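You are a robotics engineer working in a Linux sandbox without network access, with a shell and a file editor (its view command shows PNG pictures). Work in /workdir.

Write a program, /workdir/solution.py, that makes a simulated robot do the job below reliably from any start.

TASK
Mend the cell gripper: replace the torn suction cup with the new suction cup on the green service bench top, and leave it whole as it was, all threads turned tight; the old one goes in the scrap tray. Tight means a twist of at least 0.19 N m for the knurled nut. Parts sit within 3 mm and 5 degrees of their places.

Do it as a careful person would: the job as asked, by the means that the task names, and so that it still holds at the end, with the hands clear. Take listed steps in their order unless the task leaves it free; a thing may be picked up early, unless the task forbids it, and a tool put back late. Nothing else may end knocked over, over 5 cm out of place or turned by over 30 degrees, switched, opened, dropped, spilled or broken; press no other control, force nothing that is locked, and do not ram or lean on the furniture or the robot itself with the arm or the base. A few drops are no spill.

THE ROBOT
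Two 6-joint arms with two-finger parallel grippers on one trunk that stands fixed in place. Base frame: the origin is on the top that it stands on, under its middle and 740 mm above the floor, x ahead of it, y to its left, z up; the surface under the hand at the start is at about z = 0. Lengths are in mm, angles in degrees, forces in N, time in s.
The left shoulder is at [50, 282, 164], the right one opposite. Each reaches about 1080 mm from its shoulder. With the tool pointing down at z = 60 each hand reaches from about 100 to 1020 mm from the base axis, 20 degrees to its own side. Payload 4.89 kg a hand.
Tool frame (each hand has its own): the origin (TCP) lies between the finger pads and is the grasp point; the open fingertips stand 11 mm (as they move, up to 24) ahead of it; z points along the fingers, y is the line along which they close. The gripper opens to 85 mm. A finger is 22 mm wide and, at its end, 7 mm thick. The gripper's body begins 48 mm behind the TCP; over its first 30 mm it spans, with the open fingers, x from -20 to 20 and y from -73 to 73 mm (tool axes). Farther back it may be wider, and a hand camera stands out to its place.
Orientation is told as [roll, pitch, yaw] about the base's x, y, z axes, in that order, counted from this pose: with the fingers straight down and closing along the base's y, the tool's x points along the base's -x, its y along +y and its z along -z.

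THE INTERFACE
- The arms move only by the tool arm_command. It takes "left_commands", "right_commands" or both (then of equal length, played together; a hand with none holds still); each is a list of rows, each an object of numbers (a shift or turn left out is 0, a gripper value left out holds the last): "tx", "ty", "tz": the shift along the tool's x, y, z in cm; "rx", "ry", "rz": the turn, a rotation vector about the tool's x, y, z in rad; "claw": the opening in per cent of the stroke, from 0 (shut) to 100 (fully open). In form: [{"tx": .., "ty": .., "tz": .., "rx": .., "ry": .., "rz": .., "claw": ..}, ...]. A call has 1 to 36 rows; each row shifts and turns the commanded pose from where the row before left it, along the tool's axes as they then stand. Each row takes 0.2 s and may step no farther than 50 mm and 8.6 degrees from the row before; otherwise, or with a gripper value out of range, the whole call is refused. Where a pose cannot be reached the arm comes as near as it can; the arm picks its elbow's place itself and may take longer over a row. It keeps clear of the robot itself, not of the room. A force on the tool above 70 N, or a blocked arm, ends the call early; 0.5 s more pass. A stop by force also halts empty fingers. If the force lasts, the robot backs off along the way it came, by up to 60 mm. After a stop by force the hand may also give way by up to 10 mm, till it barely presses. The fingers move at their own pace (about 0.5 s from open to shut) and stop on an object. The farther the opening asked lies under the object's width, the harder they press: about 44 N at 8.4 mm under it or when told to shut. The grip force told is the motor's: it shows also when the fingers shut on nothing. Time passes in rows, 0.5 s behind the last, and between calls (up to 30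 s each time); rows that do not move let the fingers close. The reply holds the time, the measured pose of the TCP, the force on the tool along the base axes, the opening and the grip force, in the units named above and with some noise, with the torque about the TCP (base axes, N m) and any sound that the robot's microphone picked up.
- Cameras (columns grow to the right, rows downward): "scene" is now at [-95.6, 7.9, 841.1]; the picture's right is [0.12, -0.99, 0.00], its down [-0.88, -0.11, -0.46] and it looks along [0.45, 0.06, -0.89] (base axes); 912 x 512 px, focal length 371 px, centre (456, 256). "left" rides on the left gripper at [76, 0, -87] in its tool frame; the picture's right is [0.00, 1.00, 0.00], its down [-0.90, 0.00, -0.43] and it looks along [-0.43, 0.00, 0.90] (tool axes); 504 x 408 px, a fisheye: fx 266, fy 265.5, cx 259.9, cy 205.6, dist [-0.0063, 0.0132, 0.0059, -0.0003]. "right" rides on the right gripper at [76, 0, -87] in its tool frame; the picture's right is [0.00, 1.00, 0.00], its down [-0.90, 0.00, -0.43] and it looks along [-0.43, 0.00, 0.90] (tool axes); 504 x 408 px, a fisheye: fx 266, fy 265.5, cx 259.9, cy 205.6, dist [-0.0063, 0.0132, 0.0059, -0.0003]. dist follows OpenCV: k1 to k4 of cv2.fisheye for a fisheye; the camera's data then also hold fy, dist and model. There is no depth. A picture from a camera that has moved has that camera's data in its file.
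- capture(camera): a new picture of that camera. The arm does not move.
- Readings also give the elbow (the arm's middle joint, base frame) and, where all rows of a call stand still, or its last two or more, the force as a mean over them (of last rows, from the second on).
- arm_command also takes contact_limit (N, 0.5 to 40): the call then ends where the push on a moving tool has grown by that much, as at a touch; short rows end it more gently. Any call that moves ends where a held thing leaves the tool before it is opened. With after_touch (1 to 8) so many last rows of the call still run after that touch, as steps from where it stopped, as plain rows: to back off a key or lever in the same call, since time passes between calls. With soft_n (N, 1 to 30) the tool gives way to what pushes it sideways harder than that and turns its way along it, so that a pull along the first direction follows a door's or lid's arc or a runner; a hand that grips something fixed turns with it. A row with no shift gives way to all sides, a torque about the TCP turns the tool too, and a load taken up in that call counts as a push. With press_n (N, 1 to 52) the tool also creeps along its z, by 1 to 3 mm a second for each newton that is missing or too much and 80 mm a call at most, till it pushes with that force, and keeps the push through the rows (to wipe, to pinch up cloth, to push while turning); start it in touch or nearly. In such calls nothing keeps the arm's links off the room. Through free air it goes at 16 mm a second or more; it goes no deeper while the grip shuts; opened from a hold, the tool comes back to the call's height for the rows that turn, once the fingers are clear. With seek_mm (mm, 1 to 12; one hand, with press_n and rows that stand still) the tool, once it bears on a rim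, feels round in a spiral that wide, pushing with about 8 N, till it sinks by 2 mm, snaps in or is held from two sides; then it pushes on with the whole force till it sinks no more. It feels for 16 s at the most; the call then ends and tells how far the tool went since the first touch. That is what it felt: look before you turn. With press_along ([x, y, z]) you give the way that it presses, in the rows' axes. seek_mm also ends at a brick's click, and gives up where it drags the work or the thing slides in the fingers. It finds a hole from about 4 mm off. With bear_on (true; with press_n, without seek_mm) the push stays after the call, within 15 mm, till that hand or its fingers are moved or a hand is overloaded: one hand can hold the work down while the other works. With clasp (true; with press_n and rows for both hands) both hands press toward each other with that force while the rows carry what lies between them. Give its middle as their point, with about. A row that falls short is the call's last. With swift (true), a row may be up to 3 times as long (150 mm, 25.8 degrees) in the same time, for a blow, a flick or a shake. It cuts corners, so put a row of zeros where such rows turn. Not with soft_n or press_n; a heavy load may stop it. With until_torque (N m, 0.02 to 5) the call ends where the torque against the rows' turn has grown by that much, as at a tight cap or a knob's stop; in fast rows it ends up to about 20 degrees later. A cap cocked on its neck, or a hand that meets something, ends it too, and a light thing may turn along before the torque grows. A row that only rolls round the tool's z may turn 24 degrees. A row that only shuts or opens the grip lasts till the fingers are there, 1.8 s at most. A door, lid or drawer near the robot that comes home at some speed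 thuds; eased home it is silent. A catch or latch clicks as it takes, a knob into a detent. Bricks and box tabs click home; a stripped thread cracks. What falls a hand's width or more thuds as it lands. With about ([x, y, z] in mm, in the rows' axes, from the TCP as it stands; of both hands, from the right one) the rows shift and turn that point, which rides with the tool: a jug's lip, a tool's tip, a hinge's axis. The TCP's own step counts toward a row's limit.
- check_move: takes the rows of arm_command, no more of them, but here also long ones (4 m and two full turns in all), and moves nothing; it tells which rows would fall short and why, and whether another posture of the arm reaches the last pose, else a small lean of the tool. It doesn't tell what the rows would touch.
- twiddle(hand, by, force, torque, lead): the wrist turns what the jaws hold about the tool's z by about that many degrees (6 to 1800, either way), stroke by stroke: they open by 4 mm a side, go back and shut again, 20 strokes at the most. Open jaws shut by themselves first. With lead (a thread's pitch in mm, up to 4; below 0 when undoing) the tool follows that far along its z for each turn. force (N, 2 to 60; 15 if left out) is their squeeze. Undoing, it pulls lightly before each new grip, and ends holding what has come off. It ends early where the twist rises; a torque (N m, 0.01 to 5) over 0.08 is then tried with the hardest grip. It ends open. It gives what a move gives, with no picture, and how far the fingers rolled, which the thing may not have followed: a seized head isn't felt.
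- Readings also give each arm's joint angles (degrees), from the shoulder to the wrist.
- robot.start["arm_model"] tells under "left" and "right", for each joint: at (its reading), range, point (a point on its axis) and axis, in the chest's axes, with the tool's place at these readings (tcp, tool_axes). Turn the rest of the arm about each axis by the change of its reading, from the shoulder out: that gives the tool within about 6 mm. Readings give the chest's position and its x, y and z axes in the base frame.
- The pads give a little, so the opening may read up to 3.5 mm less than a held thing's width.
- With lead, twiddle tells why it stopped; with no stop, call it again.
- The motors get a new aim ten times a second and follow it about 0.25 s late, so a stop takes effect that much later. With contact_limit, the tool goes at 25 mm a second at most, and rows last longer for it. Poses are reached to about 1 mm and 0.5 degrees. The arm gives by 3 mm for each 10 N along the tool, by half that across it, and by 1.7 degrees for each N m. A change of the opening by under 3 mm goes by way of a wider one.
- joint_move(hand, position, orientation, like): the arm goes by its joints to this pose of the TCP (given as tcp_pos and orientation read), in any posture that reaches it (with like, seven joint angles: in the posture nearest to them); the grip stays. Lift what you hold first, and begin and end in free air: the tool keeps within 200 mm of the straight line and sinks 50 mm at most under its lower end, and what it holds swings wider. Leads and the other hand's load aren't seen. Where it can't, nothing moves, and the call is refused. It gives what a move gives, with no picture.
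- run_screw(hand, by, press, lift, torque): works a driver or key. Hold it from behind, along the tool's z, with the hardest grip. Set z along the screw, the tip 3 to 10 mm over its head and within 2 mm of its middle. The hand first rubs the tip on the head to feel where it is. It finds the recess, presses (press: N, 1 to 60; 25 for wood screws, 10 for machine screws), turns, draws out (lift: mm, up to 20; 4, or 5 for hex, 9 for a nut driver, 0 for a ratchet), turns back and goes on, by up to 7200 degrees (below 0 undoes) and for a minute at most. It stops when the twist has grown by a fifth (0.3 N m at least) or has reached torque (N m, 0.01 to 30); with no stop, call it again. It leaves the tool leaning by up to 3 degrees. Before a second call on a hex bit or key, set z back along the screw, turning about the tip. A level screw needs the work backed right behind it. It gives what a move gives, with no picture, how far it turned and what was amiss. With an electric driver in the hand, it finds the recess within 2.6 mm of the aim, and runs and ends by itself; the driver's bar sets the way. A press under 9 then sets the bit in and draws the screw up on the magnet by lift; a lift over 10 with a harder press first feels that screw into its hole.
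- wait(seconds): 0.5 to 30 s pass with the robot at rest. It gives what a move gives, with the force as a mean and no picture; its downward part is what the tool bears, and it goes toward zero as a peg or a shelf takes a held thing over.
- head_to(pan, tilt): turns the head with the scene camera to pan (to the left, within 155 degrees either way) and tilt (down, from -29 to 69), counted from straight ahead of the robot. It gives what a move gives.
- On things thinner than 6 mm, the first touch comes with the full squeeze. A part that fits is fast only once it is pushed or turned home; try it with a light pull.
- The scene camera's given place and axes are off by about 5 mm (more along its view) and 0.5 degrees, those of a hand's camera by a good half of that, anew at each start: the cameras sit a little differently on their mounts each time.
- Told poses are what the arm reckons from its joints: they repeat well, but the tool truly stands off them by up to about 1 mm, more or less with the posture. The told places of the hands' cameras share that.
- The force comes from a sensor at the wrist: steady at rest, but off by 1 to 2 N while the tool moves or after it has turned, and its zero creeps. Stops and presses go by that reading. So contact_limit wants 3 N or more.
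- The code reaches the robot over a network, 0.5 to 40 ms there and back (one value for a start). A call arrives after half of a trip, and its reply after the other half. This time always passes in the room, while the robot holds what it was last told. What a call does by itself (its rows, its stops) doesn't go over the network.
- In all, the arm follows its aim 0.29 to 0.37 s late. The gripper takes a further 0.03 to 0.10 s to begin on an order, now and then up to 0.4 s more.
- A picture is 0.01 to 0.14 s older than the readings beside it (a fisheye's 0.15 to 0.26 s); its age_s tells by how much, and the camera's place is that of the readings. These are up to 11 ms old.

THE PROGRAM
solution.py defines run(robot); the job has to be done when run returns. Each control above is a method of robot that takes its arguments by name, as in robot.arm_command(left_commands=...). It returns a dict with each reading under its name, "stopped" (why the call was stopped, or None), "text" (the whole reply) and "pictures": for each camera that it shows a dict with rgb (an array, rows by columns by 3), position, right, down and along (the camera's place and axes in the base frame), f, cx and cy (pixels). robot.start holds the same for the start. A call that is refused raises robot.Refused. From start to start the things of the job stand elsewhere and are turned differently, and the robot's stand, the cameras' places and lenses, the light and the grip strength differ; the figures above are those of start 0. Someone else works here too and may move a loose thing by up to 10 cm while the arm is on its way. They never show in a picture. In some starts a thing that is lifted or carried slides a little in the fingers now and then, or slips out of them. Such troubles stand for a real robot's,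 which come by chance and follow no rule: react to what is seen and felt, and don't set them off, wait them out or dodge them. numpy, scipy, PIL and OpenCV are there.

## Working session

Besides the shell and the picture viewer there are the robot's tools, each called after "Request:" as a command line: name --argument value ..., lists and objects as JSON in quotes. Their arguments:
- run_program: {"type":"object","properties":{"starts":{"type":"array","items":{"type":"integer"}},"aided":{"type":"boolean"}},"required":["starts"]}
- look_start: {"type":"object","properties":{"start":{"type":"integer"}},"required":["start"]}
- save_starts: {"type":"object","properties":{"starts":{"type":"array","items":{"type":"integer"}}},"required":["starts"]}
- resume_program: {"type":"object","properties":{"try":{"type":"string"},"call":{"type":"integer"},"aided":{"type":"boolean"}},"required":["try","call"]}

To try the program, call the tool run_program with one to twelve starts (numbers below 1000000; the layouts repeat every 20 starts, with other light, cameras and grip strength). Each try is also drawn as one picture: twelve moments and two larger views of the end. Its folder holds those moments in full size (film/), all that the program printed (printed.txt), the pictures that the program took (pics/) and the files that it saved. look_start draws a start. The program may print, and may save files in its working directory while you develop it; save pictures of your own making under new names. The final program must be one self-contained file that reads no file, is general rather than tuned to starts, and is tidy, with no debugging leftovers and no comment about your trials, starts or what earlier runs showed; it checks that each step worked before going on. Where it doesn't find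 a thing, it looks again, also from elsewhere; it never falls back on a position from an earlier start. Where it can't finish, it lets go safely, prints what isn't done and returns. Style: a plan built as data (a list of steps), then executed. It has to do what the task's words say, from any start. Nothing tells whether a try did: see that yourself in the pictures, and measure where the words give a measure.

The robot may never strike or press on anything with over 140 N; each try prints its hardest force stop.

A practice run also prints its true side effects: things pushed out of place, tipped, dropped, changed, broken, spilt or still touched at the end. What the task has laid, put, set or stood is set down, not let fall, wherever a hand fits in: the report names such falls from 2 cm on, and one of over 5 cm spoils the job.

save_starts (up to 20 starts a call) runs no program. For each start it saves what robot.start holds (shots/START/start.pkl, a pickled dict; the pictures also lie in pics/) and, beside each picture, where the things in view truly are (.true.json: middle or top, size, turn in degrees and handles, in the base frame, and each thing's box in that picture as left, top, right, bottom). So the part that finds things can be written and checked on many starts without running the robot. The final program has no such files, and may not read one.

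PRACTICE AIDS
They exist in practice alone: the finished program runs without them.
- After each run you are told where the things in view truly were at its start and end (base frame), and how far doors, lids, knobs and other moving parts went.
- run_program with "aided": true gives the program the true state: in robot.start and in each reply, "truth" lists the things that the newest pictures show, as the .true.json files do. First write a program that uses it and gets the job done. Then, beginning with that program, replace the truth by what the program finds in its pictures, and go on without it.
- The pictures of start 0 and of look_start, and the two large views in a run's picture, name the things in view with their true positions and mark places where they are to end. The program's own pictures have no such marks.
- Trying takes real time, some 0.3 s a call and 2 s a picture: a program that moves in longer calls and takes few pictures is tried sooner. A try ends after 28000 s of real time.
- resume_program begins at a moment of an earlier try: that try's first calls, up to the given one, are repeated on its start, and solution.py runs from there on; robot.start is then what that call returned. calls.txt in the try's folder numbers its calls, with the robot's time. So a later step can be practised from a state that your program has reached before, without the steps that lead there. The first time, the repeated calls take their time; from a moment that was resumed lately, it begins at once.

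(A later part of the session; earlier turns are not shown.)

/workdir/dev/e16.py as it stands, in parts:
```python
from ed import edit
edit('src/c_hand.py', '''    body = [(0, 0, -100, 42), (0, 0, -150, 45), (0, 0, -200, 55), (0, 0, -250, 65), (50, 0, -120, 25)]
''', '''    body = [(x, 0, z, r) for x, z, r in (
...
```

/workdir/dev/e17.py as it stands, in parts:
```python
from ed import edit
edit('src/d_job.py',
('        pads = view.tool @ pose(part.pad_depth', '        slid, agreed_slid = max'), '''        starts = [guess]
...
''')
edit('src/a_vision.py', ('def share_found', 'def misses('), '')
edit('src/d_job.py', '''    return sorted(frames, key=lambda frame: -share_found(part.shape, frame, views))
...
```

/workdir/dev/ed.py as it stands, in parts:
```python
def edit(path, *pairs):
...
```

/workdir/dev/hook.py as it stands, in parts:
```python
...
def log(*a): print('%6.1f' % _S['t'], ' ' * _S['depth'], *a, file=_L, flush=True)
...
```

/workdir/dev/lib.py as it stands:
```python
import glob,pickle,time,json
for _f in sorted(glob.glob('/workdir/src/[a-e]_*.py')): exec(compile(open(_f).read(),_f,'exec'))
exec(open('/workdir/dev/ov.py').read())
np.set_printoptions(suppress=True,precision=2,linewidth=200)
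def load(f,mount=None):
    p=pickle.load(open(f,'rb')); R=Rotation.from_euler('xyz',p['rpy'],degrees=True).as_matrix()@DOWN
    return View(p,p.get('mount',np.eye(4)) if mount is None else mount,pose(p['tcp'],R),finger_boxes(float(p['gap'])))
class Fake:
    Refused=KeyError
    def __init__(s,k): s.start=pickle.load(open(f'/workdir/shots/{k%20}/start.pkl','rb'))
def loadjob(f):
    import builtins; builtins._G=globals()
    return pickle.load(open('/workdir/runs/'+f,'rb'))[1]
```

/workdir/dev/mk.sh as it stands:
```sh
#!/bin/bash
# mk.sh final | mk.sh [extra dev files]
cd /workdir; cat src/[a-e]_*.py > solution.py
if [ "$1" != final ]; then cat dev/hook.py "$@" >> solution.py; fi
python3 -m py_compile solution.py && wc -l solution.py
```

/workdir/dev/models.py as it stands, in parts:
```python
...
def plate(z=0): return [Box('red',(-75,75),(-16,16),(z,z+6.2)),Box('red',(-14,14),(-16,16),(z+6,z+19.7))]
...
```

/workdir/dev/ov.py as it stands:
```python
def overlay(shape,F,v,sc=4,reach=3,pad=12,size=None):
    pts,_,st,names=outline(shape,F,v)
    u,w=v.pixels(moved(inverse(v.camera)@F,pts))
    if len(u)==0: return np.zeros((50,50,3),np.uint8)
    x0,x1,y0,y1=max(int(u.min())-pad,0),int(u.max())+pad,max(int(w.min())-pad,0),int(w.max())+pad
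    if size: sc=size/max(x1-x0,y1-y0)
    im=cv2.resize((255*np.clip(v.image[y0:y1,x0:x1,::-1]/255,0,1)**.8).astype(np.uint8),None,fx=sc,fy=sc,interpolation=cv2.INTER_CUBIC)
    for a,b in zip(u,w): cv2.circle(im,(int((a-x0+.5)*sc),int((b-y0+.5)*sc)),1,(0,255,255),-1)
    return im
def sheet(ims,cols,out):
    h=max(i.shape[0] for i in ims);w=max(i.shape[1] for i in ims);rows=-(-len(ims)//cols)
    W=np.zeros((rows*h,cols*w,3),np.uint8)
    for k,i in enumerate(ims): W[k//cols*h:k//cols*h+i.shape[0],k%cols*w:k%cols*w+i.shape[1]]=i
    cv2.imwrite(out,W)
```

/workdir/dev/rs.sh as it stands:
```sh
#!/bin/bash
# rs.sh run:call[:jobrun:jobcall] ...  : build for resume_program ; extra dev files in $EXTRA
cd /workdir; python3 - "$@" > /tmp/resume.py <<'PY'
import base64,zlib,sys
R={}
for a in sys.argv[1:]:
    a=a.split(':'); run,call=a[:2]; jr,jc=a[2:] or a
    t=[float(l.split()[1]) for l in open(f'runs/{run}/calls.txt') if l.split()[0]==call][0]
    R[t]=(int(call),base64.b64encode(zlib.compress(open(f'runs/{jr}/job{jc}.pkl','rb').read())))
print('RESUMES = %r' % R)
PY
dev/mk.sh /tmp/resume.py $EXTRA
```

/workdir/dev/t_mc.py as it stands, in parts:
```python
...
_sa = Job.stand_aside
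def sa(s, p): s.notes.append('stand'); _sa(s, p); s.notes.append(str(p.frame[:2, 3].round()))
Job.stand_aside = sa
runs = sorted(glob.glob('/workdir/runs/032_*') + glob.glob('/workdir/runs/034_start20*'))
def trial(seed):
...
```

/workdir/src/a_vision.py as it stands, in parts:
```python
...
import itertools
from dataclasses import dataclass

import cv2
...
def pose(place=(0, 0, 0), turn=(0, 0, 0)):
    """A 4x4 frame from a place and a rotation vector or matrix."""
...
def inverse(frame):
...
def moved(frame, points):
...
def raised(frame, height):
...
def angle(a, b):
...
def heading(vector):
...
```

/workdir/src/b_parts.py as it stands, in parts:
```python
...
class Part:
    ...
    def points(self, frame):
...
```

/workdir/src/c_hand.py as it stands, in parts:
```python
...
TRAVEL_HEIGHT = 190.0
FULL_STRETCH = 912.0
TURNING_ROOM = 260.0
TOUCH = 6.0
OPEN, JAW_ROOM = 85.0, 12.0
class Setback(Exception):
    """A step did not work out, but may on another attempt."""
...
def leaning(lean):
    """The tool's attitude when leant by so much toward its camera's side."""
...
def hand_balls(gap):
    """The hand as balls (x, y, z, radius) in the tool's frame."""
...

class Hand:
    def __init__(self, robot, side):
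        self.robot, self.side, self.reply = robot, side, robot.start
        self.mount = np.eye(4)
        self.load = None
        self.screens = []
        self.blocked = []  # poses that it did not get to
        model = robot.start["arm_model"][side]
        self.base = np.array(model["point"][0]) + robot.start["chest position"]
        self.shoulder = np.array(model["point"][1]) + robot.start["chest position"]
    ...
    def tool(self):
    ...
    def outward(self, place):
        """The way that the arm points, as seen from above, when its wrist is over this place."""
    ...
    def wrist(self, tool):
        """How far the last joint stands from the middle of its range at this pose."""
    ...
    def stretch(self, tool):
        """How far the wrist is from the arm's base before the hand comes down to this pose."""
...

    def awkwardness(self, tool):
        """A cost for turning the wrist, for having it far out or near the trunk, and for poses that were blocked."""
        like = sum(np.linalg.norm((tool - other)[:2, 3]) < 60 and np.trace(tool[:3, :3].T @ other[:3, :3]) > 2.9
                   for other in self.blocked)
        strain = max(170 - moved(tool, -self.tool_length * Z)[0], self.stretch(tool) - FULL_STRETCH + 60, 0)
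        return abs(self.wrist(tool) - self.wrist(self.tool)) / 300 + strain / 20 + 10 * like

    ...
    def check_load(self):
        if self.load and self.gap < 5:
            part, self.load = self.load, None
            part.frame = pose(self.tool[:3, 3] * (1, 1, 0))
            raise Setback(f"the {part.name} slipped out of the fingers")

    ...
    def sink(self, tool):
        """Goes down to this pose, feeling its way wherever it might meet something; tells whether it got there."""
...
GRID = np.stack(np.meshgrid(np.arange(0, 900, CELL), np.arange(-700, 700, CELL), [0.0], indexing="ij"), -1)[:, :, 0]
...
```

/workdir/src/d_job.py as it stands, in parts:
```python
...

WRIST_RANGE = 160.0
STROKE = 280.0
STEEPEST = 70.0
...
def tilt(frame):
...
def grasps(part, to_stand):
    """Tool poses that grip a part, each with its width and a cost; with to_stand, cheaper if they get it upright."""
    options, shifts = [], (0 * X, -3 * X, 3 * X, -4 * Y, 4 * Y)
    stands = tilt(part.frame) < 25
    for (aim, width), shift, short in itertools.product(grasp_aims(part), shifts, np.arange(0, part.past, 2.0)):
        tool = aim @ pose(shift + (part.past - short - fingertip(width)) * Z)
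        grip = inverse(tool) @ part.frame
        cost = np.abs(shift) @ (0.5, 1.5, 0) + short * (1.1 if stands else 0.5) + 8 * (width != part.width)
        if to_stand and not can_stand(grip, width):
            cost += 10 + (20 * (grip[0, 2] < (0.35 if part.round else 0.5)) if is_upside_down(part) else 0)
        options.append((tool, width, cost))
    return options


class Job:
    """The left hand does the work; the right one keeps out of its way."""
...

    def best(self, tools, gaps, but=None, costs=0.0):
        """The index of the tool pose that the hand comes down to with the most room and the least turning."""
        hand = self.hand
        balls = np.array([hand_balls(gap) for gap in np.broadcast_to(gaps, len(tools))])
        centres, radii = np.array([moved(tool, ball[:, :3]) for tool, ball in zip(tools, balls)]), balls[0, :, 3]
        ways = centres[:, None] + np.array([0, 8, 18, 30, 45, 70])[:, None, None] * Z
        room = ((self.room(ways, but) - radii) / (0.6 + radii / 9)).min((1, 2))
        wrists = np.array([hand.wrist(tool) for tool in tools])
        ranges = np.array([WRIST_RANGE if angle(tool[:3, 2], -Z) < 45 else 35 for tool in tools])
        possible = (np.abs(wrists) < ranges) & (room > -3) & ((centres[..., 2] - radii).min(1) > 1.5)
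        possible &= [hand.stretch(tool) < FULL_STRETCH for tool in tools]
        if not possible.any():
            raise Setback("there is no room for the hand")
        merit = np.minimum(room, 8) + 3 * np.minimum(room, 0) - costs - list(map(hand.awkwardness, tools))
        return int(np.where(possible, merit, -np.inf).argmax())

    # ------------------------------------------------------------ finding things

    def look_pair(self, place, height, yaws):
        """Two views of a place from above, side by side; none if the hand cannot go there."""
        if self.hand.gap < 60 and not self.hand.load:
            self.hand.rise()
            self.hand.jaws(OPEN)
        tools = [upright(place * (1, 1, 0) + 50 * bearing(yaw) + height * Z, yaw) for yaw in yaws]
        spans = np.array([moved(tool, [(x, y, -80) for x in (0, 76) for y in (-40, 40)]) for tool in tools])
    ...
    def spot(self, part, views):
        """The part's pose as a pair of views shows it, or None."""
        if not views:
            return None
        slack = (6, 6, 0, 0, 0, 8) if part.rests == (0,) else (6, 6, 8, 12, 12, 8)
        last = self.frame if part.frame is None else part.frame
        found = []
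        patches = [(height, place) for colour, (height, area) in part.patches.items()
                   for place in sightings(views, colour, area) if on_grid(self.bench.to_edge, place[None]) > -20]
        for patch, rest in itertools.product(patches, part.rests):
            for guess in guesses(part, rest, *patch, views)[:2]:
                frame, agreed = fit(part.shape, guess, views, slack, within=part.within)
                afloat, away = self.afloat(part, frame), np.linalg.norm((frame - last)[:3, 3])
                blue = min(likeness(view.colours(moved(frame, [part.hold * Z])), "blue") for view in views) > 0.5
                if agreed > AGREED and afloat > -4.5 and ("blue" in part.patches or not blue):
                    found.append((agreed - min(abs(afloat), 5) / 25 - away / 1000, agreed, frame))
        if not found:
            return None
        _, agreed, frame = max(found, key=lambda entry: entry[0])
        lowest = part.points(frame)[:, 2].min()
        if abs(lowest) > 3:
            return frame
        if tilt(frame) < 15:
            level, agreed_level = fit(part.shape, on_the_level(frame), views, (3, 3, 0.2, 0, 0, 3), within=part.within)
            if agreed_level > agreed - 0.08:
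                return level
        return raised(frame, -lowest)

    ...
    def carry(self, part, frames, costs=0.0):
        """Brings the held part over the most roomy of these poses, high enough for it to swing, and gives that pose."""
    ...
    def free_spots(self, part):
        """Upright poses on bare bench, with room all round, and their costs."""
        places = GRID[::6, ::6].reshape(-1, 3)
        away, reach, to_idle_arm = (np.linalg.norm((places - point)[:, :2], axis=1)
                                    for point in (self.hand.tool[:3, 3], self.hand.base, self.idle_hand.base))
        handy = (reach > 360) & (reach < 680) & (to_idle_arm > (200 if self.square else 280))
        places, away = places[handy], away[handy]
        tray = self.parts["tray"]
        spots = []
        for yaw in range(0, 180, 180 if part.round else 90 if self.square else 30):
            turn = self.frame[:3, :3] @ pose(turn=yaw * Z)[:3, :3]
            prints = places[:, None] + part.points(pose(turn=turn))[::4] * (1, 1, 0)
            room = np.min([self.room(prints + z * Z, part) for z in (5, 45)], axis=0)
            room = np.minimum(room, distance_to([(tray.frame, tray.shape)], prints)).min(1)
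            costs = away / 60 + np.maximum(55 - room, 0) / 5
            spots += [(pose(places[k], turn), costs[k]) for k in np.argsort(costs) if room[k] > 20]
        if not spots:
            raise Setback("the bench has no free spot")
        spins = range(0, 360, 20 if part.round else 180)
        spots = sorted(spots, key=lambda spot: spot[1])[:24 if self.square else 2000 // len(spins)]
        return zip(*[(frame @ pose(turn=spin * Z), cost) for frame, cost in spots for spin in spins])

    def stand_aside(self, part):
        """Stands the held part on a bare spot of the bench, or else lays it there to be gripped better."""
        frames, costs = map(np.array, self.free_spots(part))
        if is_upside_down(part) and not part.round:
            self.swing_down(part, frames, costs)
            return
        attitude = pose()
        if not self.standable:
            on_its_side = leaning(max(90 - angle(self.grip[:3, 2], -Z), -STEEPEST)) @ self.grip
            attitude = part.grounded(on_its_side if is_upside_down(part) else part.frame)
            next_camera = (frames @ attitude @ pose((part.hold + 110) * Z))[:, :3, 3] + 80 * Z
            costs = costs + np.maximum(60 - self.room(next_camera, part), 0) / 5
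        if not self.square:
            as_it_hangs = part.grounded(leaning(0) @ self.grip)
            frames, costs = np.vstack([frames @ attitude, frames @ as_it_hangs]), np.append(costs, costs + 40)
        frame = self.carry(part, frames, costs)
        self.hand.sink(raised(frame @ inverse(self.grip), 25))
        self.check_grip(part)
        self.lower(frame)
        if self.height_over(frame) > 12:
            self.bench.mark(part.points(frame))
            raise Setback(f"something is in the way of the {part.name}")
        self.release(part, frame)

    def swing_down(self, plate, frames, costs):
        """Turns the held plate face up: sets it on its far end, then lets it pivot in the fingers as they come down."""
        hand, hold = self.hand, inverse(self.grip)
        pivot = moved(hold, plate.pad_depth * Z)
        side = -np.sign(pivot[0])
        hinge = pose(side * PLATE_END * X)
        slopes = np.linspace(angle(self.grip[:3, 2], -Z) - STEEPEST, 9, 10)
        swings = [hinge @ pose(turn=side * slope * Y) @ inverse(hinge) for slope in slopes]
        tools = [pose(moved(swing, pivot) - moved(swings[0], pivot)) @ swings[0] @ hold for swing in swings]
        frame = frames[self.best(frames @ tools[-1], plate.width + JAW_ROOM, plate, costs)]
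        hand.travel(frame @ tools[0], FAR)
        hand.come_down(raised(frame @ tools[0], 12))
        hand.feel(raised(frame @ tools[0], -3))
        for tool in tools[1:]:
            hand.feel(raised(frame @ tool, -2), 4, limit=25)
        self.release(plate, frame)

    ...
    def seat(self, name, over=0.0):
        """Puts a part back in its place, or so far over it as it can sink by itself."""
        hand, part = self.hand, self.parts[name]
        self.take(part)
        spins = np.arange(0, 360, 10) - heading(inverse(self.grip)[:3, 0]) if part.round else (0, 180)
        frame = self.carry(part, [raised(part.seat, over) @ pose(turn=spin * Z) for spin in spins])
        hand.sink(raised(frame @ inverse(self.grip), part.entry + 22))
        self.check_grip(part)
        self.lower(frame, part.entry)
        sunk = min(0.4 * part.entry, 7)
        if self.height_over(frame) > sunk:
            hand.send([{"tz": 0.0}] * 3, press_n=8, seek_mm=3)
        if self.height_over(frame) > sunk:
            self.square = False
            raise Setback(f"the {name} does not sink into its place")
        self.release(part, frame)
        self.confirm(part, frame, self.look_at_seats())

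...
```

```bash
cd /workdir && python3 - <<'EOF'
s=open('dev/t_mc.py').read()
s=s.replace("def sa(s, p): s.notes.append('stand'); _sa(s, p); s.notes.append(str(p.frame[:2, 3].round()))",
"""def sa(s, p):
    s.notes.append('stand lean%d w%d able%d g%d' % (angle(s.hand.tool[:3, 2], -Z), s.hand.gap, s.standable, angle(s.grip[:3, 2], -Z)*np.sign(s.grip[0,2]+1e-9))); _sa(s, p)
    s.notes[-1] += ' > %s t%d y%d' % (p.frame[:2, 3].round().astype(int), tilt(p.frame), heading(p.frame[:3, 2]))""")
open('dev/t_mc.py','w').write(s)
EOF
time NP=2 timeout 560 python3 dev/t_mc.py "[10,11,70,74,77,108,113,123,124,126,134,135,136,149,151,156]" v 2>&1 | cut -c1-330
```

```text
10 032_start218 plate 180 there is no room for the hand [ 88. -82.  10.] 63  ['stand lean0 w32 able0 g179']
11 032_start219 plate 180 there is no room for the hand [157. 188.  10.] 94  ['stand lean35 w32 able0 g144']
70 032_start218 nut 180 the nut does not come to stand upright [-101.    8.    8.] 26  ['stand lean25 w26 able0 g154 > [ 240 -120] t154 y-90', 'stand lean0 w26 able0 g154 > [ 240 -120] t154 y-90', 'stand lean0 w26 able0 g154 > [ 240 -120] t154 y-90', 'stand lean0 w26 able0 g154 > [ 240 -120] t154 y-90']
74 034_start202 nut 180 the nut does not come to stand upright [-87.  22.   8.] 99  ['stand lean25 w26 able0 g154 > [148 -99] t154 y-170', 'stand lean0 w26 able0 g154 > [148 -99] t154 y-170', 'stand lean0 w26 able0 g154 > [148 -99] t154 y-170', 'stand lean0 w26 able0 g154 > [148 -99] t154 y-170']
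77 034_start205 nut 180 the nut does not come to stand upright [ 65. 161.   8.] 51  ['stand lean25 w26 able0 g154 > [198  75] t90 y-130', 'stand lean0 w26 able0 g90 > [197  76] t90 y-120', 'stand lean0 w26 able0 g90 > [195  77] t90 y-111', 'stand lean25 w26 able1 g65 > [120  44] t0 y0']
108 032_start216 nut 42 the nut does not come to stand upright [   7. -292.   10.] -47  ['stand lean35 w26 able0 g-77 > [595  24] t42 y-37', 'stand lean15 w26 able0 g-57 > [594  23] t42 y-28', 'stand lean15 w26 able0 g-57 > [594  22] t42 y-18', 'stand lean15 w26 able0 g-57 > [594  21] t42 y-8']
113 034_start201 nut 42 the nut does not come to stand upright [  54. -158.   10.] -38  ['stand lean0 w26 able0 g-42 > [474  23] t42 y-28', 'stand lean0 w26 able0 g-42 > [474  22] t42 y-18', 'stand lean0 w26 able0 g-42 > [474  21] t42 y-8', 'stand lean0 w26 able1 g42 > [504  20] t0 y0']
123 032_start211 new cup 94 the new cup does not come to stand upright [-37.  99.   9.] -11  ['stand lean0 w13 able0 g-93 > [251  -5] t93 y-60', 'stand lean0 w13 able0 g-93 > [231  -3] t93 y-70', 'stand lean0 w13 able0 g-93 > [227  -5] t93 y-61', 'stand lean0 w13 able0 g-93 > [208  21] t93 y-71']
124 032_start212 new cup 94 the new cup does not come to stand upright [ 80. 120.   9.] -111  ['stand lean0 w13 able0 g93 > [168  58] t93 y157', 'stand lean0 w13 able0 g93 > [166  54] t93 y146', 'stand lean0 w13 able0 g93 > [168  57] t93 y155', 'stand lean0 w13 able0 g93 > [169  61] t93 y164']
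126 032_start214 new cup 94 there is no room for the hand [-134.  -91.   13.] -155 intray ['stand lean0 w13 able0 g93']
134 034_start202 new cup 94 the new cup does not come to stand upright [  -3. -106.    9.] 106  ['stand lean35 w13 able0 g-128 > [413 134] t93 y-44', 'stand lean0 w13 able0 g-93 > [387 155] t93 y-35', 'stand lean0 w13 able0 g-93 > [366 159] t93 y-45', 'stand lean0 w13 able0 g-93 > [363 179] t93 y-36']
135 034_start203 new cup 94 the new cup does not come to stand upright [  57. -175.    9.] -31  ['stand lean0 w13 able0 g-93 > [460 109] t93 y-41', 'stand lean0 w13 able0 g-93 > [434 130] t93 y-31', 'stand lean0 w13 able0 g-93 > [408 150] t93 y-21', 'stand lean0 w13 able0 g-93 > [382 145] t93 y-11']
136 034_start204 new cup 94 the new cup does not come to stand upright [-158.   -4.   13.] -48 intray ['stand lean15 w13 able0 g-108 > [ 432 -120] t108 y-9', 'stand lean0 w13 able0 g-108 > [ 431 -124] t108 y0', 'stand lean0 w13 able0 g-108 > [ 432 -120] t108 y-9', 'stand lean0 w13 able0 g-108 > [ 431 -124] t108 y0']
149 032_start217 new cup 80 the new cup does not come to stand upright [ -47. -101.   10.] -18  ['stand lean0 w13 able0 g-80 > [ 433 -112] t80 y-28', 'stand lean0 w13 able0 g-80 > [ 436 -108] t80 y-38', 'stand lean0 w13 able0 g-80 > [ 433 -112] t80 y-28', 'stand lean0 w13 able0 g-80 > [ 436 -108] t80 y-39']
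151 032_start219 new cup 80 the new cup does not come to stand upright [-114.  198.   10.] 166  ['stand lean25 w13 able0 g-104 > [145 -93] t80 y-164', 'stand lean25 w13 able0 g-104 > [146 -98] t80 y-174', 'stand lean25 w13 able0 g-104 > [145 -93] t80 y-164', 'stand lean25 w13 able0 g-104 > [146 -98] t80 y-175']
156 034_start204 new cup 80 the new cup does not come to stand upright [165. -62.  10.] -11  ['stand lean0 w13 able0 g-80 > [430 189] t80 y-1', 'stand lean0 w13 able0 g-80 > [455 184] t80 y8', 'stand lean0 w13 able0 g-80 > [484 172] t80 y38', 'stand lean15 w13 able1 g65 > [504 212] t0 y0']
('new cup', 80, False) 3
('new cup', 94, False) 6
('nut', 42, False) 2
('nut', 180, False) 3
('plate', 180, False) 2
real	1m55.578s
user	3m20.911s
sys	0m16.046s
```

```bash
cd /workdir && python3 -c "
import pickle,numpy as np
s=pickle.load(open('shots/0/start.pkl','rb'))
m=s['arm_model']['left']
for k in m: print(k, m[k])
"; cat dev/t_reach.py | head -30
```

```text
at [4.23, 0.44, 0.0, 88.28, 88.76, 89.97, 4.24]
range [[-170.0, 170.0], [-95.0, 112.0], [0.0, 0.0], [2.0, 164.0], [-66.0, 273.0], [-170.0, 170.0], [-175.0, 175.0]]
point [[60.0, 420.0, 0.0], [49.8, 282.4, 0.0], [49.8, 282.4, 0.0], [62.7, 412.8, 425.0], [453.6, 383.9, 433.8], [444.2, 257.2, 433.8], [544.0, 249.8, 333.9]]
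axis [[0.0, 0.0, -1.0], [0.0738, 0.9973, 0.0], [0.0, 0.0, 0.0], [0.0738, 0.9973, 0.0], [-0.0738, -0.9973, 0.0], [0.9973, -0.0738, 0.0007], [-0.0007, 0.0005, 1.0]]
slides [False, False, False, False, False, False, False]
tcp [544.1, 249.7, 191.8]
tool_axes [[-1.0, -0.0001, -0.0007], [-0.0001, 1.0, -0.0005], [0.0007, -0.0005, -1.0]]
exec(open('/workdir/dev/lib.py').read())
import re
for k in range(20):
    st=Fake(k).start; h=Hand(Fake(k),'left')
    T=json.load(open(glob.glob(f'shots/{k}/pics/*scene.true.json')[0]))
    T=T if isinstance(T,list) else T.get('things',T)
    tr=[o for f in glob.glob(f'shots/{k}/pics/*.true.json') for o in (lambda T:T if isinstance(T,list) else T.get('things',T))(json.load(open(f))) if 'scrap' in o['name']]
    c=np.array(tr[0].get('centre',tr[0].get('top',[0,0,0]))) if tr else None
    print(k,h.base, h.tool_length.round(), h.wrist_offset.round(), None if c is None else (c, np.linalg.norm((c-h.base)[:2]).round()))
h=Hand(Fake(16),'left'); print(json.dumps(Fake(16).start['arm_model']['left']))
```

```bash
cd /workdir && cat > /tmp/e.py <<'EOF'
import sys; sys.path.insert(0, '/workdir/dev')
from ed import edit
edit('src/a_vision.py', 'import dataclass\n', 'import dataclass, replace\n')
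edit('src/c_hand.py',
'''    def awkwardness(self, tool):
''', '''    def reaches(self, tool):
        """Whether the arm gets to this pose; it leans steeply only away from its base, which keeps its wrist high."""
        wrist_range = WRIST_RANGE if angle(tool[:3, 2], -Z) < 45 else 35
        return abs(self.wrist(tool)) < wrist_range and self.stretch(tool) < FULL_STRETCH

    def awkwardness(self, tool):
''',
'FULL_STRETCH = 912.0\n', 'WRIST_RANGE, FULL_STRETCH = 160.0, 912.0\n')
edit('src/d_job.py',
'WRIST_RANGE = 160.0\n', '',
('    def best(self', '    # ------------------------------------------------------------ finding things'),
'''    def merits(self, tools, gaps, but=None):
        """With how much room and ease the hand comes down to each of these poses; -inf where it cannot."""
        merits = np.full(len(tools), -np.inf)
        reached = np.flatnonzero(list(map(self.hand.reaches, tools)))
        if len(reached):
            balls = np.array([hand_balls(gap) for gap in np.broadcast_to(gaps, len(tools))[reached]])
            centres, radii = np.array([moved(tools[k], ball[:, :3]) for k, ball in zip(reached, balls)]), balls[0, :, 3]
            ways = centres[:, None] + np.array([0, 8, 18, 30, 45, 70])[:, None, None] * Z
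            rooms = ((self.room(ways, but) - radii) / (0.6 + radii / 9)).min((1, 2))
            for k, room, lowest in zip(reached, rooms, (centres[..., 2] - radii).min(1)):
                if room > -3 and lowest > 1.5:
                    merits[k] = min(room, 8) + 3 * min(room, 0) - self.hand.awkwardness(tools[k])
        return merits

    def best(self, tools, gaps, but=None, costs=0.0):
        """The index of the tool pose with the most merit for its cost."""
        merits = self.merits(tools, gaps, but) - costs
        if not np.isfinite(merits).any():
            raise Setback("there is no room for the hand")
        return int(merits.argmax())

''',
('            next_camera = ', '        if not self.square:\n            as_it_hangs'),
'''            tool, width, _ = min(grasps(replace(part, frame=attitude), True), key=lambda option: option[2])
            costs = costs - np.maximum(self.merits(frames @ raised(tool, 20), width + JAW_ROOM, part), -20)
''',
'''[:24 if self.square else 2000 // len(spins)]''', '''[:24 if self.square else None]''',
'''        places = GRID[::6, ::6].reshape(-1, 3)
''', '''        pitch = 6 if self.square or not part.round else 9
        places = GRID[::pitch, ::pitch].reshape(-1, 3)
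''')
EOF
python3 /tmp/e.py && dev/mk.sh && time NP=2 timeout 560 python3 dev/t_mc.py "[10,11,70,74,77,108,113,123,124,126,134,135,136,149,151,156]" v 2>&1 | cut -c1-330
```

```text
1500 solution.py
10 032_start218 plate 180 there is no room for the hand [ 88. -82.  10.] 63  ['stand lean0 w32 able0 g179']
11 032_start219 plate 180 there is no room for the hand [157. 188.  10.] 94  ['stand lean35 w32 able0 g144']
70 032_start218 nut 180 the nut does not come to stand upright [-101.    8.    8.] 26  ['stand lean25 w26 able0 g154 > [252 -48] t154 y-90', 'stand lean0 w26 able0 g154 > [252 -48] t154 y-90', 'stand lean0 w26 able0 g154 > [252 -48] t154 y-90', 'stand lean0 w26 able0 g154 > [252 -48] t154 y-90']
74 034_start202 nut 180 the nut does not come to stand upright [-87.  22.   8.] 99  ['stand lean25 w26 able0 g154 > [ 396 -120] t154 y-90', 'stand lean0 w26 able0 g154 > [ 396 -120] t154 y-90', 'stand lean0 w26 able0 g154 > [ 396 -120] t154 y-90', 'stand lean0 w26 able0 g154 > [ 396 -120] t154 y-90']
77 034_start205 nut 180 ok [ 65. 161.   8.] 51  ['stand lean25 w26 able0 g154 > [249  83] t90 y69', 'stand lean25 w26 able1 g65 > [216  92] t0 y0']
108 032_start216 nut 42 ok [   7. -292.   10.] -47  ['stand lean35 w26 able0 g-77 > [575 -22] t42 y82', 'stand lean35 w26 able1 g7 > [576 -16] t0 y0']
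113 034_start201 nut 42 ok [  54. -158.   10.] -38  ['stand lean0 w26 able0 g-42 > [470  14] t42 y111', 'stand lean35 w26 able1 g7 > [468  20] t0 y0']
123 032_start211 new cup 94 ok [-37.  99.   9.] -11  ['stand lean0 w13 able0 g-93 > [292 -78] t93 y99', 'stand lean25 w13 able1 g69 > [252 -52] t0 y0']
124 032_start212 new cup 94 ok [ 80. 120.   9.] -111  ['stand lean0 w13 able0 g93 > [348 151] t93 y-62', 'stand lean25 w13 able1 g69 > [360 164] t0 y0']
126 032_start214 new cup 94 there is no room for the hand [-134.  -91.   13.] -155 intray ['stand lean0 w13 able0 g93']
134 034_start202 new cup 94 ok [  -3. -106.    9.] 106  ['stand lean35 w13 able0 g-128 > [394 154] t93 y-84', 'stand lean25 w13 able1 g69 > [396 164] t0 y0']
135 034_start203 new cup 94 ok [  57. -175.    9.] -31  ['stand lean0 w13 able0 g-93 > [481  69] t93 y118', 'stand lean25 w13 able1 g69 > [468 128] t0 y0']
136 034_start204 new cup 94 the new cup does not come to stand upright [-158.   -4.   13.] -48 intray ['stand lean15 w13 able0 g-108 > [468 -63] t108 y-89', 'stand lean0 w13 able0 g-108 > [491 -79] t108 y-159', 'stand lean0 w13 able0 g-108 > [489 -76] t108 y-149', 'stand lean0 w13 able0 g-108 > [491 -79] t108 y-159']
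149 032_start217 new cup 80 ok [ -47. -101.   10.] -18  ['stand lean0 w13 able0 g-80 > [ 441 -148] t80 y111', 'stand lean15 w13 able1 g65 > [ 432 -124] t0 y0']
151 032_start219 new cup 80 ok [-114.  198.   10.] 166  ['stand lean25 w13 able0 g-104 > [178 -26] t80 y-84', 'stand lean15 w13 able1 g65 > [144 -88] t0 y0']
156 034_start204 new cup 80 ok [165. -62.  10.] -11  ['stand lean0 w13 able0 g-80 > [492 208] t80 y-161', 'stand lean15 w13 able1 g65 > [468 236] t0 y0']
('new cup', 80, True) 3
('new cup', 94, False) 2
('new cup', 94, True) 4
('nut', 42, True) 2
('nut', 180, False) 2
('nut', 180, True) 1
('plate', 180, False) 2
real	1m46.009s
user	3m0.830s
sys	0m15.332s
```

```bash
cd /workdir && cat > /tmp/t.py <<'EOF'
exec(open('/workdir/dev/lib.py').read())
for run in ('032_start218','034_start202'):
    call=[l.split()[2] for l in open(f'/workdir/runs/{run}/log.txt') if 'SAVED' in l and 'start_nut' in l][0]
    j=loadjob(f'{run}/job{call}.pkl'); h=j.hand; p=j.parts['nut']
    print(run, j.frame[:3,3])
    for x in range(720,60,-36):
        row=''
        for y in range(560,-420,-18):
            pl=np.array([x,y,22.])
            tools=[pose(pl,(h.outward(pl)+w)*Z)@leaning(-65) for w in range(-60,61,10)]
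            m=j.merits(tools,38,p); r=np.linalg.norm((pl-h.base)[:2]); ok=360<r<680 and np.linalg.norm((pl-j.idle_hand.base)[:2])>280
            free=j.room(np.array([[x,y,5.],[x,y,45]]),p).min()
            row+= '#' if free<0.1 else ' ' if free<33 else (('O' if ok else 'o') if np.isfinite(m).any() else ('r' if not any(map(h.reaches,tools)) else '.'))
        print('%4d'%x,row)
EOF
python3 /tmp/t.py
```

```text
032_start218 [367.5  -28.32   0.  ]
 720 #######################################################
 684                                                        
 648 ......................................rrrrrrrrrrrrrrrrr
 612 OO..........................OOoooooo....rrrrrrrrrrrrrrr
 576 OOOOOOOOOO...........OOOOOOOOOOOOooooo....rrrrrrrrrrrrr
 540 OOOOOOOOOOOOOOO.OOOOOOOOOOOOOOOOOOOooooo....rrrrrrrrrrr
 504 OOOOOOOOOOOOOOOOOOOOOOOOOOOOOOOOOOOOOoooo....rrrrrrrrrr
 468 OOOOOOOOOOOOOOOOOOOOOOOOOOOOO        OOo......rrrrrrrrr
 432         OOOOOOOOOOOOOOOOOOOO  ######              rrrrr
 396 #######            OO        ########           # rrrrr
 360 #######  ########  O   ##    ########           # rrrrr
 324 #######  #######   oooO   O  ########             rrrrr
 288 #######            oooooO.OO          O         o.orrrr
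 252 #           .....ooooooooOOOOOOOOOOOOOOOOOOOoo...oorrrr
 216 #### #######   oooooooooooOOOOOOOOOOOOOOOOoooooooooorrr
 180 ###############  ooooooooooOOOOOOOOOOOOOOooooooooooo   
 144 #################  oooooooooOOOOOOOOOOOOooo.        ###
 108 #################  oooooooooOOOOOOOOOOOOo.        #####
  72 ##################  ooooooooOO   OOOOOOo..    #########
034_start202 [267.44 -29.52   0.  ]
 720 #######################################################
 684 #######################################################
 648 #######################################################
 612 #######################################################
 576                                                        
 540 ............................................rrrrrrrrrrr
 504 OOOOOO..................OOOOOOOOOOOOOoooo....rrrrrrrrrr
 468 OOOOOOOOOOOO.......OOOOOOOOOOOOOOOOOOOooooo...rrrrrrrrr
 432 OOOOOOOOOOOOOOOOOOOOOOOOOOOOOOOOOOOOOOOOoooo....rrrrrrr
 396 ..oooooooooooooOOOOOOOOOOOOOOOOOOOOOOOOOOoooo....rrrrrr
 360 ..oooooooooooooooooOOOOOOOOOO         OO      ...rrrrrr
 324 #######          ooooo   OOO  #######   #   #  o..rrrrr
 288 #######  ########  oo  ##    ########       ##  ooorrrr
 252 #######  ########  oo        ########  #        ooorrrr
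 216 #################  oooooooO.                #  .oooorrr
 180 ###############   oooooooooOOOOOOO.O...      ooooooo   
 144 ################   oooooooooOOOOOOOOOOOO..oo....o   ###
 108 #################  oooooooooOOOOOOOOOOOO...       #####
  72 ##################  ooooooooOO   OOOOOOo..       ######
```

```bash
cd /workdir && cat > /tmp/t.py <<'EOF'
import sys
sys.argv=['x']
__name__='m'
exec(open('/workdir/dev/t_mc.py').read())
_m=Job.merits
def m(s,tools,gaps,but=None):
    r=_m(s,tools,gaps,but)
    if s.hand.load:
        b=hand_balls(np.ravel(gaps)[0]); z=moved(tools[0],b[:,:3])[:,2]-b[:,3]; print(len(tools),'ok',np.isfinite(r).sum(),'lowest',z.min().round(1),b[z.argmin()],'lean',round(angle(tools[0][:3,2],-Z)), s.grip[:3,3])
    return r
Job.merits=m
for k in (0,1,10,11,70,74,126,136): print(trial(k)[:5])
EOF
python3 /tmp/t.py 2>&1 | uniq | cut -c1-200
```

```text
2694 ok 472 lowest 2.8 [ -38.    0. -100.   20.] lean 70 [-25.     0.    13.62]
(0, '032_start208', 'plate', 180, 'ok')
2598 ok 436 lowest 2.8 [ -38.    0. -100.   20.] lean 70 [-22.2  -0.   28.5]
(1, '032_start209', 'plate', 180, 'ok')
2684 ok 0 lowest -2.7 [ -38.    0. -100.   20.] lean 70 [-28.    -0.    19.62]
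(10, '032_start218', 'plate', 180, 'there is no room for the hand')
2252 ok 0 lowest 0.7 [ -38.    0. -100.   20.] lean 70 [-19.2  -0.   28.5]
(11, '032_start219', 'plate', 180, 'there is no room for the hand')
3204 ok 2097 lowest 26.2 [ 8.   22.5  19.47  3.5 ] lean 25 [-1.23  0.   14.03]
6408 ok 2405 lowest 0.9 [ -8.   -22.5   19.47   3.5 ] lean 65 [-1.23  0.   14.03]
3204 ok 2097 lowest 26.2 [ 8.   22.5  19.47  3.5 ] lean 25 [-3.38  0.    9.85]
6408 ok 2398 lowest 1.1 [ -8.   -22.5   19.47   3.5 ] lean 65 [-3.38  0.    9.85]
3204 ok 2097 lowest 26.2 [ 8.   22.5  19.47  3.5 ] lean 25 [-3.38 -0.    9.85]
6408 ok 2398 lowest 1.1 [ -8.   -22.5   19.47   3.5 ] lean 65 [-3.38 -0.    9.85]
3204 ok 2097 lowest 26.2 [ 8.   22.5  19.47  3.5 ] lean 25 [-3.38 -0.    9.85]
6408 ok 2398 lowest 1.1 [ -8.   -22.5   19.47   3.5 ] lean 65 [-3.38 -0.    9.85]
(70, '032_start218', 'nut', 180, 'the nut does not come to stand upright')
2484 ok 1510 lowest 26.3 [ 8.   22.5  19.47  3.5 ] lean 25 [-1.23 -0.   14.03]
4968 ok 1704 lowest 1.0 [ -8.   -22.5   19.47   3.5 ] lean 65 [-1.23 -0.   14.03]
2484 ok 1510 lowest 26.3 [ 8.   22.5  19.47  3.5 ] lean 25 [-3.38  0.    9.85]
4968 ok 1716 lowest 1.2 [ -8.   -22.5   19.47   3.5 ] lean 65 [-3.38  0.    9.85]
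2484 ok 1510 lowest 26.3 [ 8.   22.5  19.47  3.5 ] lean 25 [-3.38 -0.    9.85]
4968 ok 1716 lowest 1.2 [ -8.   -22.5   19.47   3.5 ] lean 65 [-3.38 -0.    9.85]
2484 ok 1510 lowest 26.3 [ 8.   22.5  19.47  3.5 ] lean 25 [-3.38 -0.    9.85]
4968 ok 1716 lowest 1.2 [ -8.   -22.5   19.47   3.5 ] lean 65 [-3.38 -0.    9.85]
(74, '034_start202', 'nut', 180, 'the nut does not come to stand upright')
2862 ok 1706 lowest 10.7 [ 8.   16.   20.66  3.5 ] lean 25 [-40.89   0.    12.51]
5724 ok 0 lowest -0.9 [-8.   16.   20.66  3.5 ] lean 0 [-40.89   0.    12.51]
(126, '032_start214', 'new cup', 94, 'there is no room for the hand')
2844 ok 1651 lowest 10.7 [ 8.   16.   20.66  3.5 ] lean 25 [ 7.56  0.   10.98]
5688 ok 1973 lowest -2.2 [ 8.   16.   20.66  3.5 ] lean 15 [ 7.56  0.   10.98]
2844 ok 1925 lowest 14.1 [-8.   16.   20.66  3.5 ] lean 0 [7.56 0.   6.98]
5688 ok 3860 lowest 5.8 [-8.   16.   20.66  3.5 ] lean 0 [7.56 0.   6.98]
2844 ok 1985 lowest 14.1 [-8.   16.   20.66  3.5 ] lean 0 [7.56 0.   6.98]
5688 ok 3904 lowest 5.8 [-8.   16.   20.66  3.5 ] lean 0 [7.56 0.   6.98]
2844 ok 1926 lowest 14.1 [-8.   16.   20.66  3.5 ] lean 0 [7.56 0.   6.98]
5688 ok 3861 lowest 5.8 [-8.   16.   20.66  3.5 ] lean 0 [7.56 0.   6.98]
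(136, '034_start204', 'new cup', 94, 'the new cup does not come to stand upright')
```

```bash
cd /workdir && cat > /tmp/e.py <<'EOF'
import sys; sys.path.insert(0, '/workdir/dev')
from ed import edit
edit('src/c_hand.py',
'''class Hand:
''', '''def lowest_point(tool, gap):
    """How high the hand's lowest point is at this pose."""
    balls = hand_balls(gap)
    return (moved(tool, balls[:, :3])[:, 2] - balls[:, 3]).min()


class Hand:
''')
edit('src/d_job.py',
'''    stands = tilt(part.frame) < 25
''', '''    stands, ground = tilt(part.frame) < 25, part.points(part.frame)[:, 2].min()
''',
'''        options.append((tool, width, cost))
''', '''        if lowest_point(tool, width + JAW_ROOM) > max(ground, 0) + 1.5:
            options.append((tool, width, cost))
''',
'''if room > -3 and lowest > 1.5:''', '''if min(room, lowest) > -3:''',
'frames @ raised(tool, 20), width', 'frames @ tool, width',
('''        slopes = np.linspace(angle(self.grip''', '''        frame = frames[self.best(frames @ tools[-1]'''),
'''        slopes = np.arange(angle(self.grip[:3, 2], -Z) - STEEPEST, 8.5, -1)
        swings = [hinge @ pose(turn=side * slope * Y) @ inverse(hinge) for slope in slopes]
        tools = [pose(moved(swing, pivot) - moved(swings[0], pivot)) @ swings[0] @ hold for swing in swings]
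        tools = [tool for tool in tools if lowest_point(tool, plate.width) > 2]
''',
'''        for tool in tools[1:]:
''', '''        for tool in reversed(tools[:0:-11]):
''')
EOF
python3 /tmp/e.py && dev/mk.sh && time NP=2 timeout 560 python3 dev/t_mc.py "[0,10,11,70,74,126,136,14,45,56,69,105,106,125,144,148,157]" v 2>&1 | cut -c1-250
```

```text
1508 solution.py
0 032_start208 plate 180 ok [  95. -127.   10.] 106  ['stand lean0 w32 able0 g179 > [600 116] t0 y0']
10 032_start218 plate 180 ok [ 88. -82.  10.] 63  ['stand lean0 w32 able0 g179 > [552  68] t0 y0']
11 032_start219 plate 180 ok [157. 188.  10.] 94  ['stand lean35 w32 able0 g144 > [480 212] t0 y0']
70 032_start218 nut 180 ok [-101.    8.    8.] 26  ['stand lean25 w26 able0 g154 > [540 -25] t90 y89', 'stand lean25 w26 able1 g65 > [540 -16] t0 y0']
74 034_start202 nut 180 ok [-87.  22.   8.] 99  ['stand lean25 w26 able0 g154 > [432 -97] t90 y89', 'stand lean25 w26 able1 g65 > [432 -88] t0 y0']
126 032_start214 new cup 94 ok [-134.  -91.   13.] -155 intray ['stand lean0 w13 able0 g93 > [ 172 -149] t93 y73', 'stand lean25 w13 able1 g69 > [ 180 -124] t0 y0']
136 034_start204 new cup 94 ok [-158.   -4.   13.] -48 intray ['stand lean0 w13 able0 g-93 > [ 176 -150] t93 y82', 'stand lean25 w13 able1 g69 > [ 180 -124] t0 y0']
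14 034_start202 plate 180 there is no room for the hand [265.  88.  10.] -67  []
45 032_start213 plate 0 there is no room for the hand [-18. -85.  10.] -170  []
56 034_start204 plate 0 there is no room for the hand [ 40. -88.  10.] -5  []
69 032_start217 nut 180 there is no room for the hand [ 34. -71.   8.] -139  []
105 032_start213 nut 42 there is no room for the hand [126.   7.  10.] -55  []
106 032_start214 nut 42 there is no room for the hand [ 35. -87.  10.] -45  []
125 032_start213 new cup 94 there is no room for the hand [-270.  252.    9.] 50  []
144 032_start212 new cup 80 there is no room for the hand [ 18. -71.  10.] -63  []
148 032_start216 new cup 80 there is no room for the hand [-81. -19.  10.] 176  []
157 034_start205 new cup 80 ok [-103.  -20.   14.] 52 intray ['stand lean35 w13 able0 g-114 > [228 115] t80 y-118', 'stand lean15 w13 able1 g65 > [216  92] t0 y0']
('new cup', 80, False) 2
('new cup', 80, True) 1
('new cup', 94, False) 1
('new cup', 94, True) 2
('nut', 42, False) 2
('nut', 180, False) 1
('nut', 180, True) 2
('plate', 0, False) 2
('plate', 180, False) 1
('plate', 180, True) 3
real	0m38.123s
user	0m58.125s
sys	0m5.072s
```

```bash
cd /workdir && time NP=2 timeout 575 python3 dev/t_mc.py "range(160,320)" 2>&1 | cut -c1-250
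```

```text
173 034_start201 plate 180 there is no room for the hand [ -5. -98.  10.] 11  []
178 034_start206 plate 180 there is no room for the hand [-237.  -47.   10.] -45  []
180 032_start208 plate 90 there is no room for the hand [-67. -85.  16.] 100  []
258 034_start206 nut 0 there is no room for the hand [  3. -68.   8.] -178  []
273 034_start201 nut 42 there is no room for the hand [  59. -101.   10.] 148  []
277 034_start205 nut 42 there is no room for the hand [-223.   26.   10.] 68  []
278 034_start206 nut 42 there is no room for the hand [ -6. -85.  10.] 11  []
290 032_start218 new cup 94 there is no room for the hand [ 30. -84.   9.] -44  []
299 034_start207 new cup 94 there is no room for the hand [ 17. -70.   9.] -79  []
('new cup', 80, True) 20
('new cup', 94, False) 2
('new cup', 94, True) 18
('nut', 0, False) 1
('nut', 0, True) 18
('nut', 42, False) 3
('nut', 42, True) 16
('nut', 180, True) 19
('plate', 0, True) 20
('plate', 90, False) 1
('plate', 90, True) 19
('plate', 180, False) 2
('plate', 180, True) 18
real	5m38.491s
user	10m12.310s
sys	0m47.572s
```

```bash
cd /workdir && dev/rs.sh 034_start207:201; cat dev/inj.py
```

```text
1509 solution.py


# dev: forced drops
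import os as _os, random as _random
_start = int(_os.getcwd().split('start')[-1]) if 'start' in _os.getcwd() else None
_I = dict(load=None, left=None, rng=None)
def inject(r, name, k):
    j = _S['job']
    if j is None: return
    if _I['rng'] is None:
        _I['rng'] = _random.Random(str(r.start['left_tcp_pos']) + str(r.start['pictures']['scene']['rgb'].sum())); _I['n'] = {}
    rng = _I['rng']; part = j.hand.load
    if part is not _I['load']:
        _I['load'] = part; _I['left'] = None
        if part is not None and _I['n'].get(part.name, 0) < 1 and rng.random() < DROP.get(part.name, 0): _I['left'] = rng.uniform(10, 330)
    rows = k.get('left_commands')
    if _I['left'] is None or not rows or 'seek_mm' in k: return
    for i, row in enumerate(rows):
        _I['left'] -= 10 * np.linalg.norm([row.get(a, 0) for a in ('tx', 'ty', 'tz')])
        if _I['left'] < 0:
            if i: r.arm_command(**{**k, 'left_commands': rows[:i]})
            k['left_commands'] = rows[i:]
            l = r.arm_command(left_commands=[{'claw': (j.hand.gap + 9) / .85}, {'tz': 0.}, {'tz': 0.}]); r.arm_command(left_commands=[{'claw': 0}])
            log('!! DROP', part.name, l['left_tcp_pos']); _I['left'] = None; _I['n'][part.name] = _I['n'].get(part.name, 0) + 1
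            k['left_commands'] = [{'tz': 0.}] if r.wait(seconds=.5)['left_finger_gap'] < 5 else rows[i:]
            return
DROP = {'nut': .6, 'plate': .5, 'torn cup': 1, 'new cup': 1}
```

Request:
resume_program --try "034_start207" --call 201 --aided true

```text
start 207: the program ran to its end; ended at 668 s after 305 calls; force stops 0; side effects: none; picture: runs/035_start207/film.png
truly, at the start (base frame, mm): suction cup middle [268.0, 59.0, 90.0], turned -90.0 degrees; suction cup middle [268.0, 80.0, 90.0], turned -90.0 degrees; suction cup middle [184.0, 142.0, 26.0], turned -42.0 degrees; suction cup middle [268.0, -37.0, 90.0], turned -90.0 degrees; retaining plate middle [268.0, 21.0, 98.0], turned -90.0 degrees; knurled nut middle [268.0, 21.0, 115.0], turned -90.0 degrees; torn suction cup middle [268.0, -17.0, 90.0], turned -90.0 degrees; grip scrap top [268.0, -169.0, 4.0], turned -90.0 degrees; scrap tray middle [268.0, -169.0, 18.0], turned -90.0 degrees
truly, at the end (base frame, mm): suction cup middle [268.0, 59.0, 90.0], turned -90.0 degrees; suction cup middle [268.0, 80.0, 90.0], turned -90.0 degrees; suction cup middle [268.0, -18.0, 90.0], turned -73.0 degrees; suction cup middle [268.0, -38.0, 90.0], turned -90.0 degrees; retaining plate middle [268.0, 20.0, 98.0], turned 90.0 degrees; knurled nut middle [268.0, 21.0, 115.0], turned -99.0 degrees; torn suction cup middle [269.0, -170.0, 30.0], turned -100.0 degrees; grip scrap top [268.0, -169.0, 4.0], turned -90.0 degrees; scrap tray middle [268.0, -169.0, 18.0], turned -90.0 degrees
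The cell gripper is mended.
```

```bash
cd /workdir && cat > /tmp/e.py <<'EOF'
import sys; sys.path.insert(0, '/workdir/dev')
from ed import edit
edit('src/c_hand.py',
'part.frame = pose(self.tool[:3, 3] * (1, 1, 0))', 'part.frame = pose(self.tool[:3, 3] * (1, 1, 0), heading(part.frame[:3, 0]) * Z)')
edit('src/d_job.py',
'''        _, agreed, frame = max(found, key=lambda entry: entry[0])
''', '''        _, agreed, frame = max(found, key=lambda entry: entry[0])
        if frame[:3, 0] @ last[:3, 0] < 0:  # its ends look alike: take it to lie the same way round as before
            frame = frame @ pose(turn=180 * Z)
''',
('''        spins = np.arange(0, 360, 10) - heading''', '''        hand.sink(raised(frame @ inverse(self.grip), part.entry + 22))'''),
'''        spins = np.arange(0, 360, 10) - heading(inverse(self.grip)[:3, 0]) if part.round else (0, 180)
        frames = [raised(part.seat, over) @ pose(turn=spin * Z) for spin in spins]
        frame = self.carry(part, frames, 0.0 if part.round else (0, 20))
''')
EOF
python3 /tmp/e.py && sed -i "s/^DROP = .*/DROP = {'nut': .8, 'plate': .7, 'torn cup': .3, 'new cup': .8}/; s/rng.uniform(10, 330)/rng.uniform(30, 260)/" dev/inj.py && dev/mk.sh dev/inj.py; cp -r src /tmp/src_035
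```

```text
1538 solution.py
```

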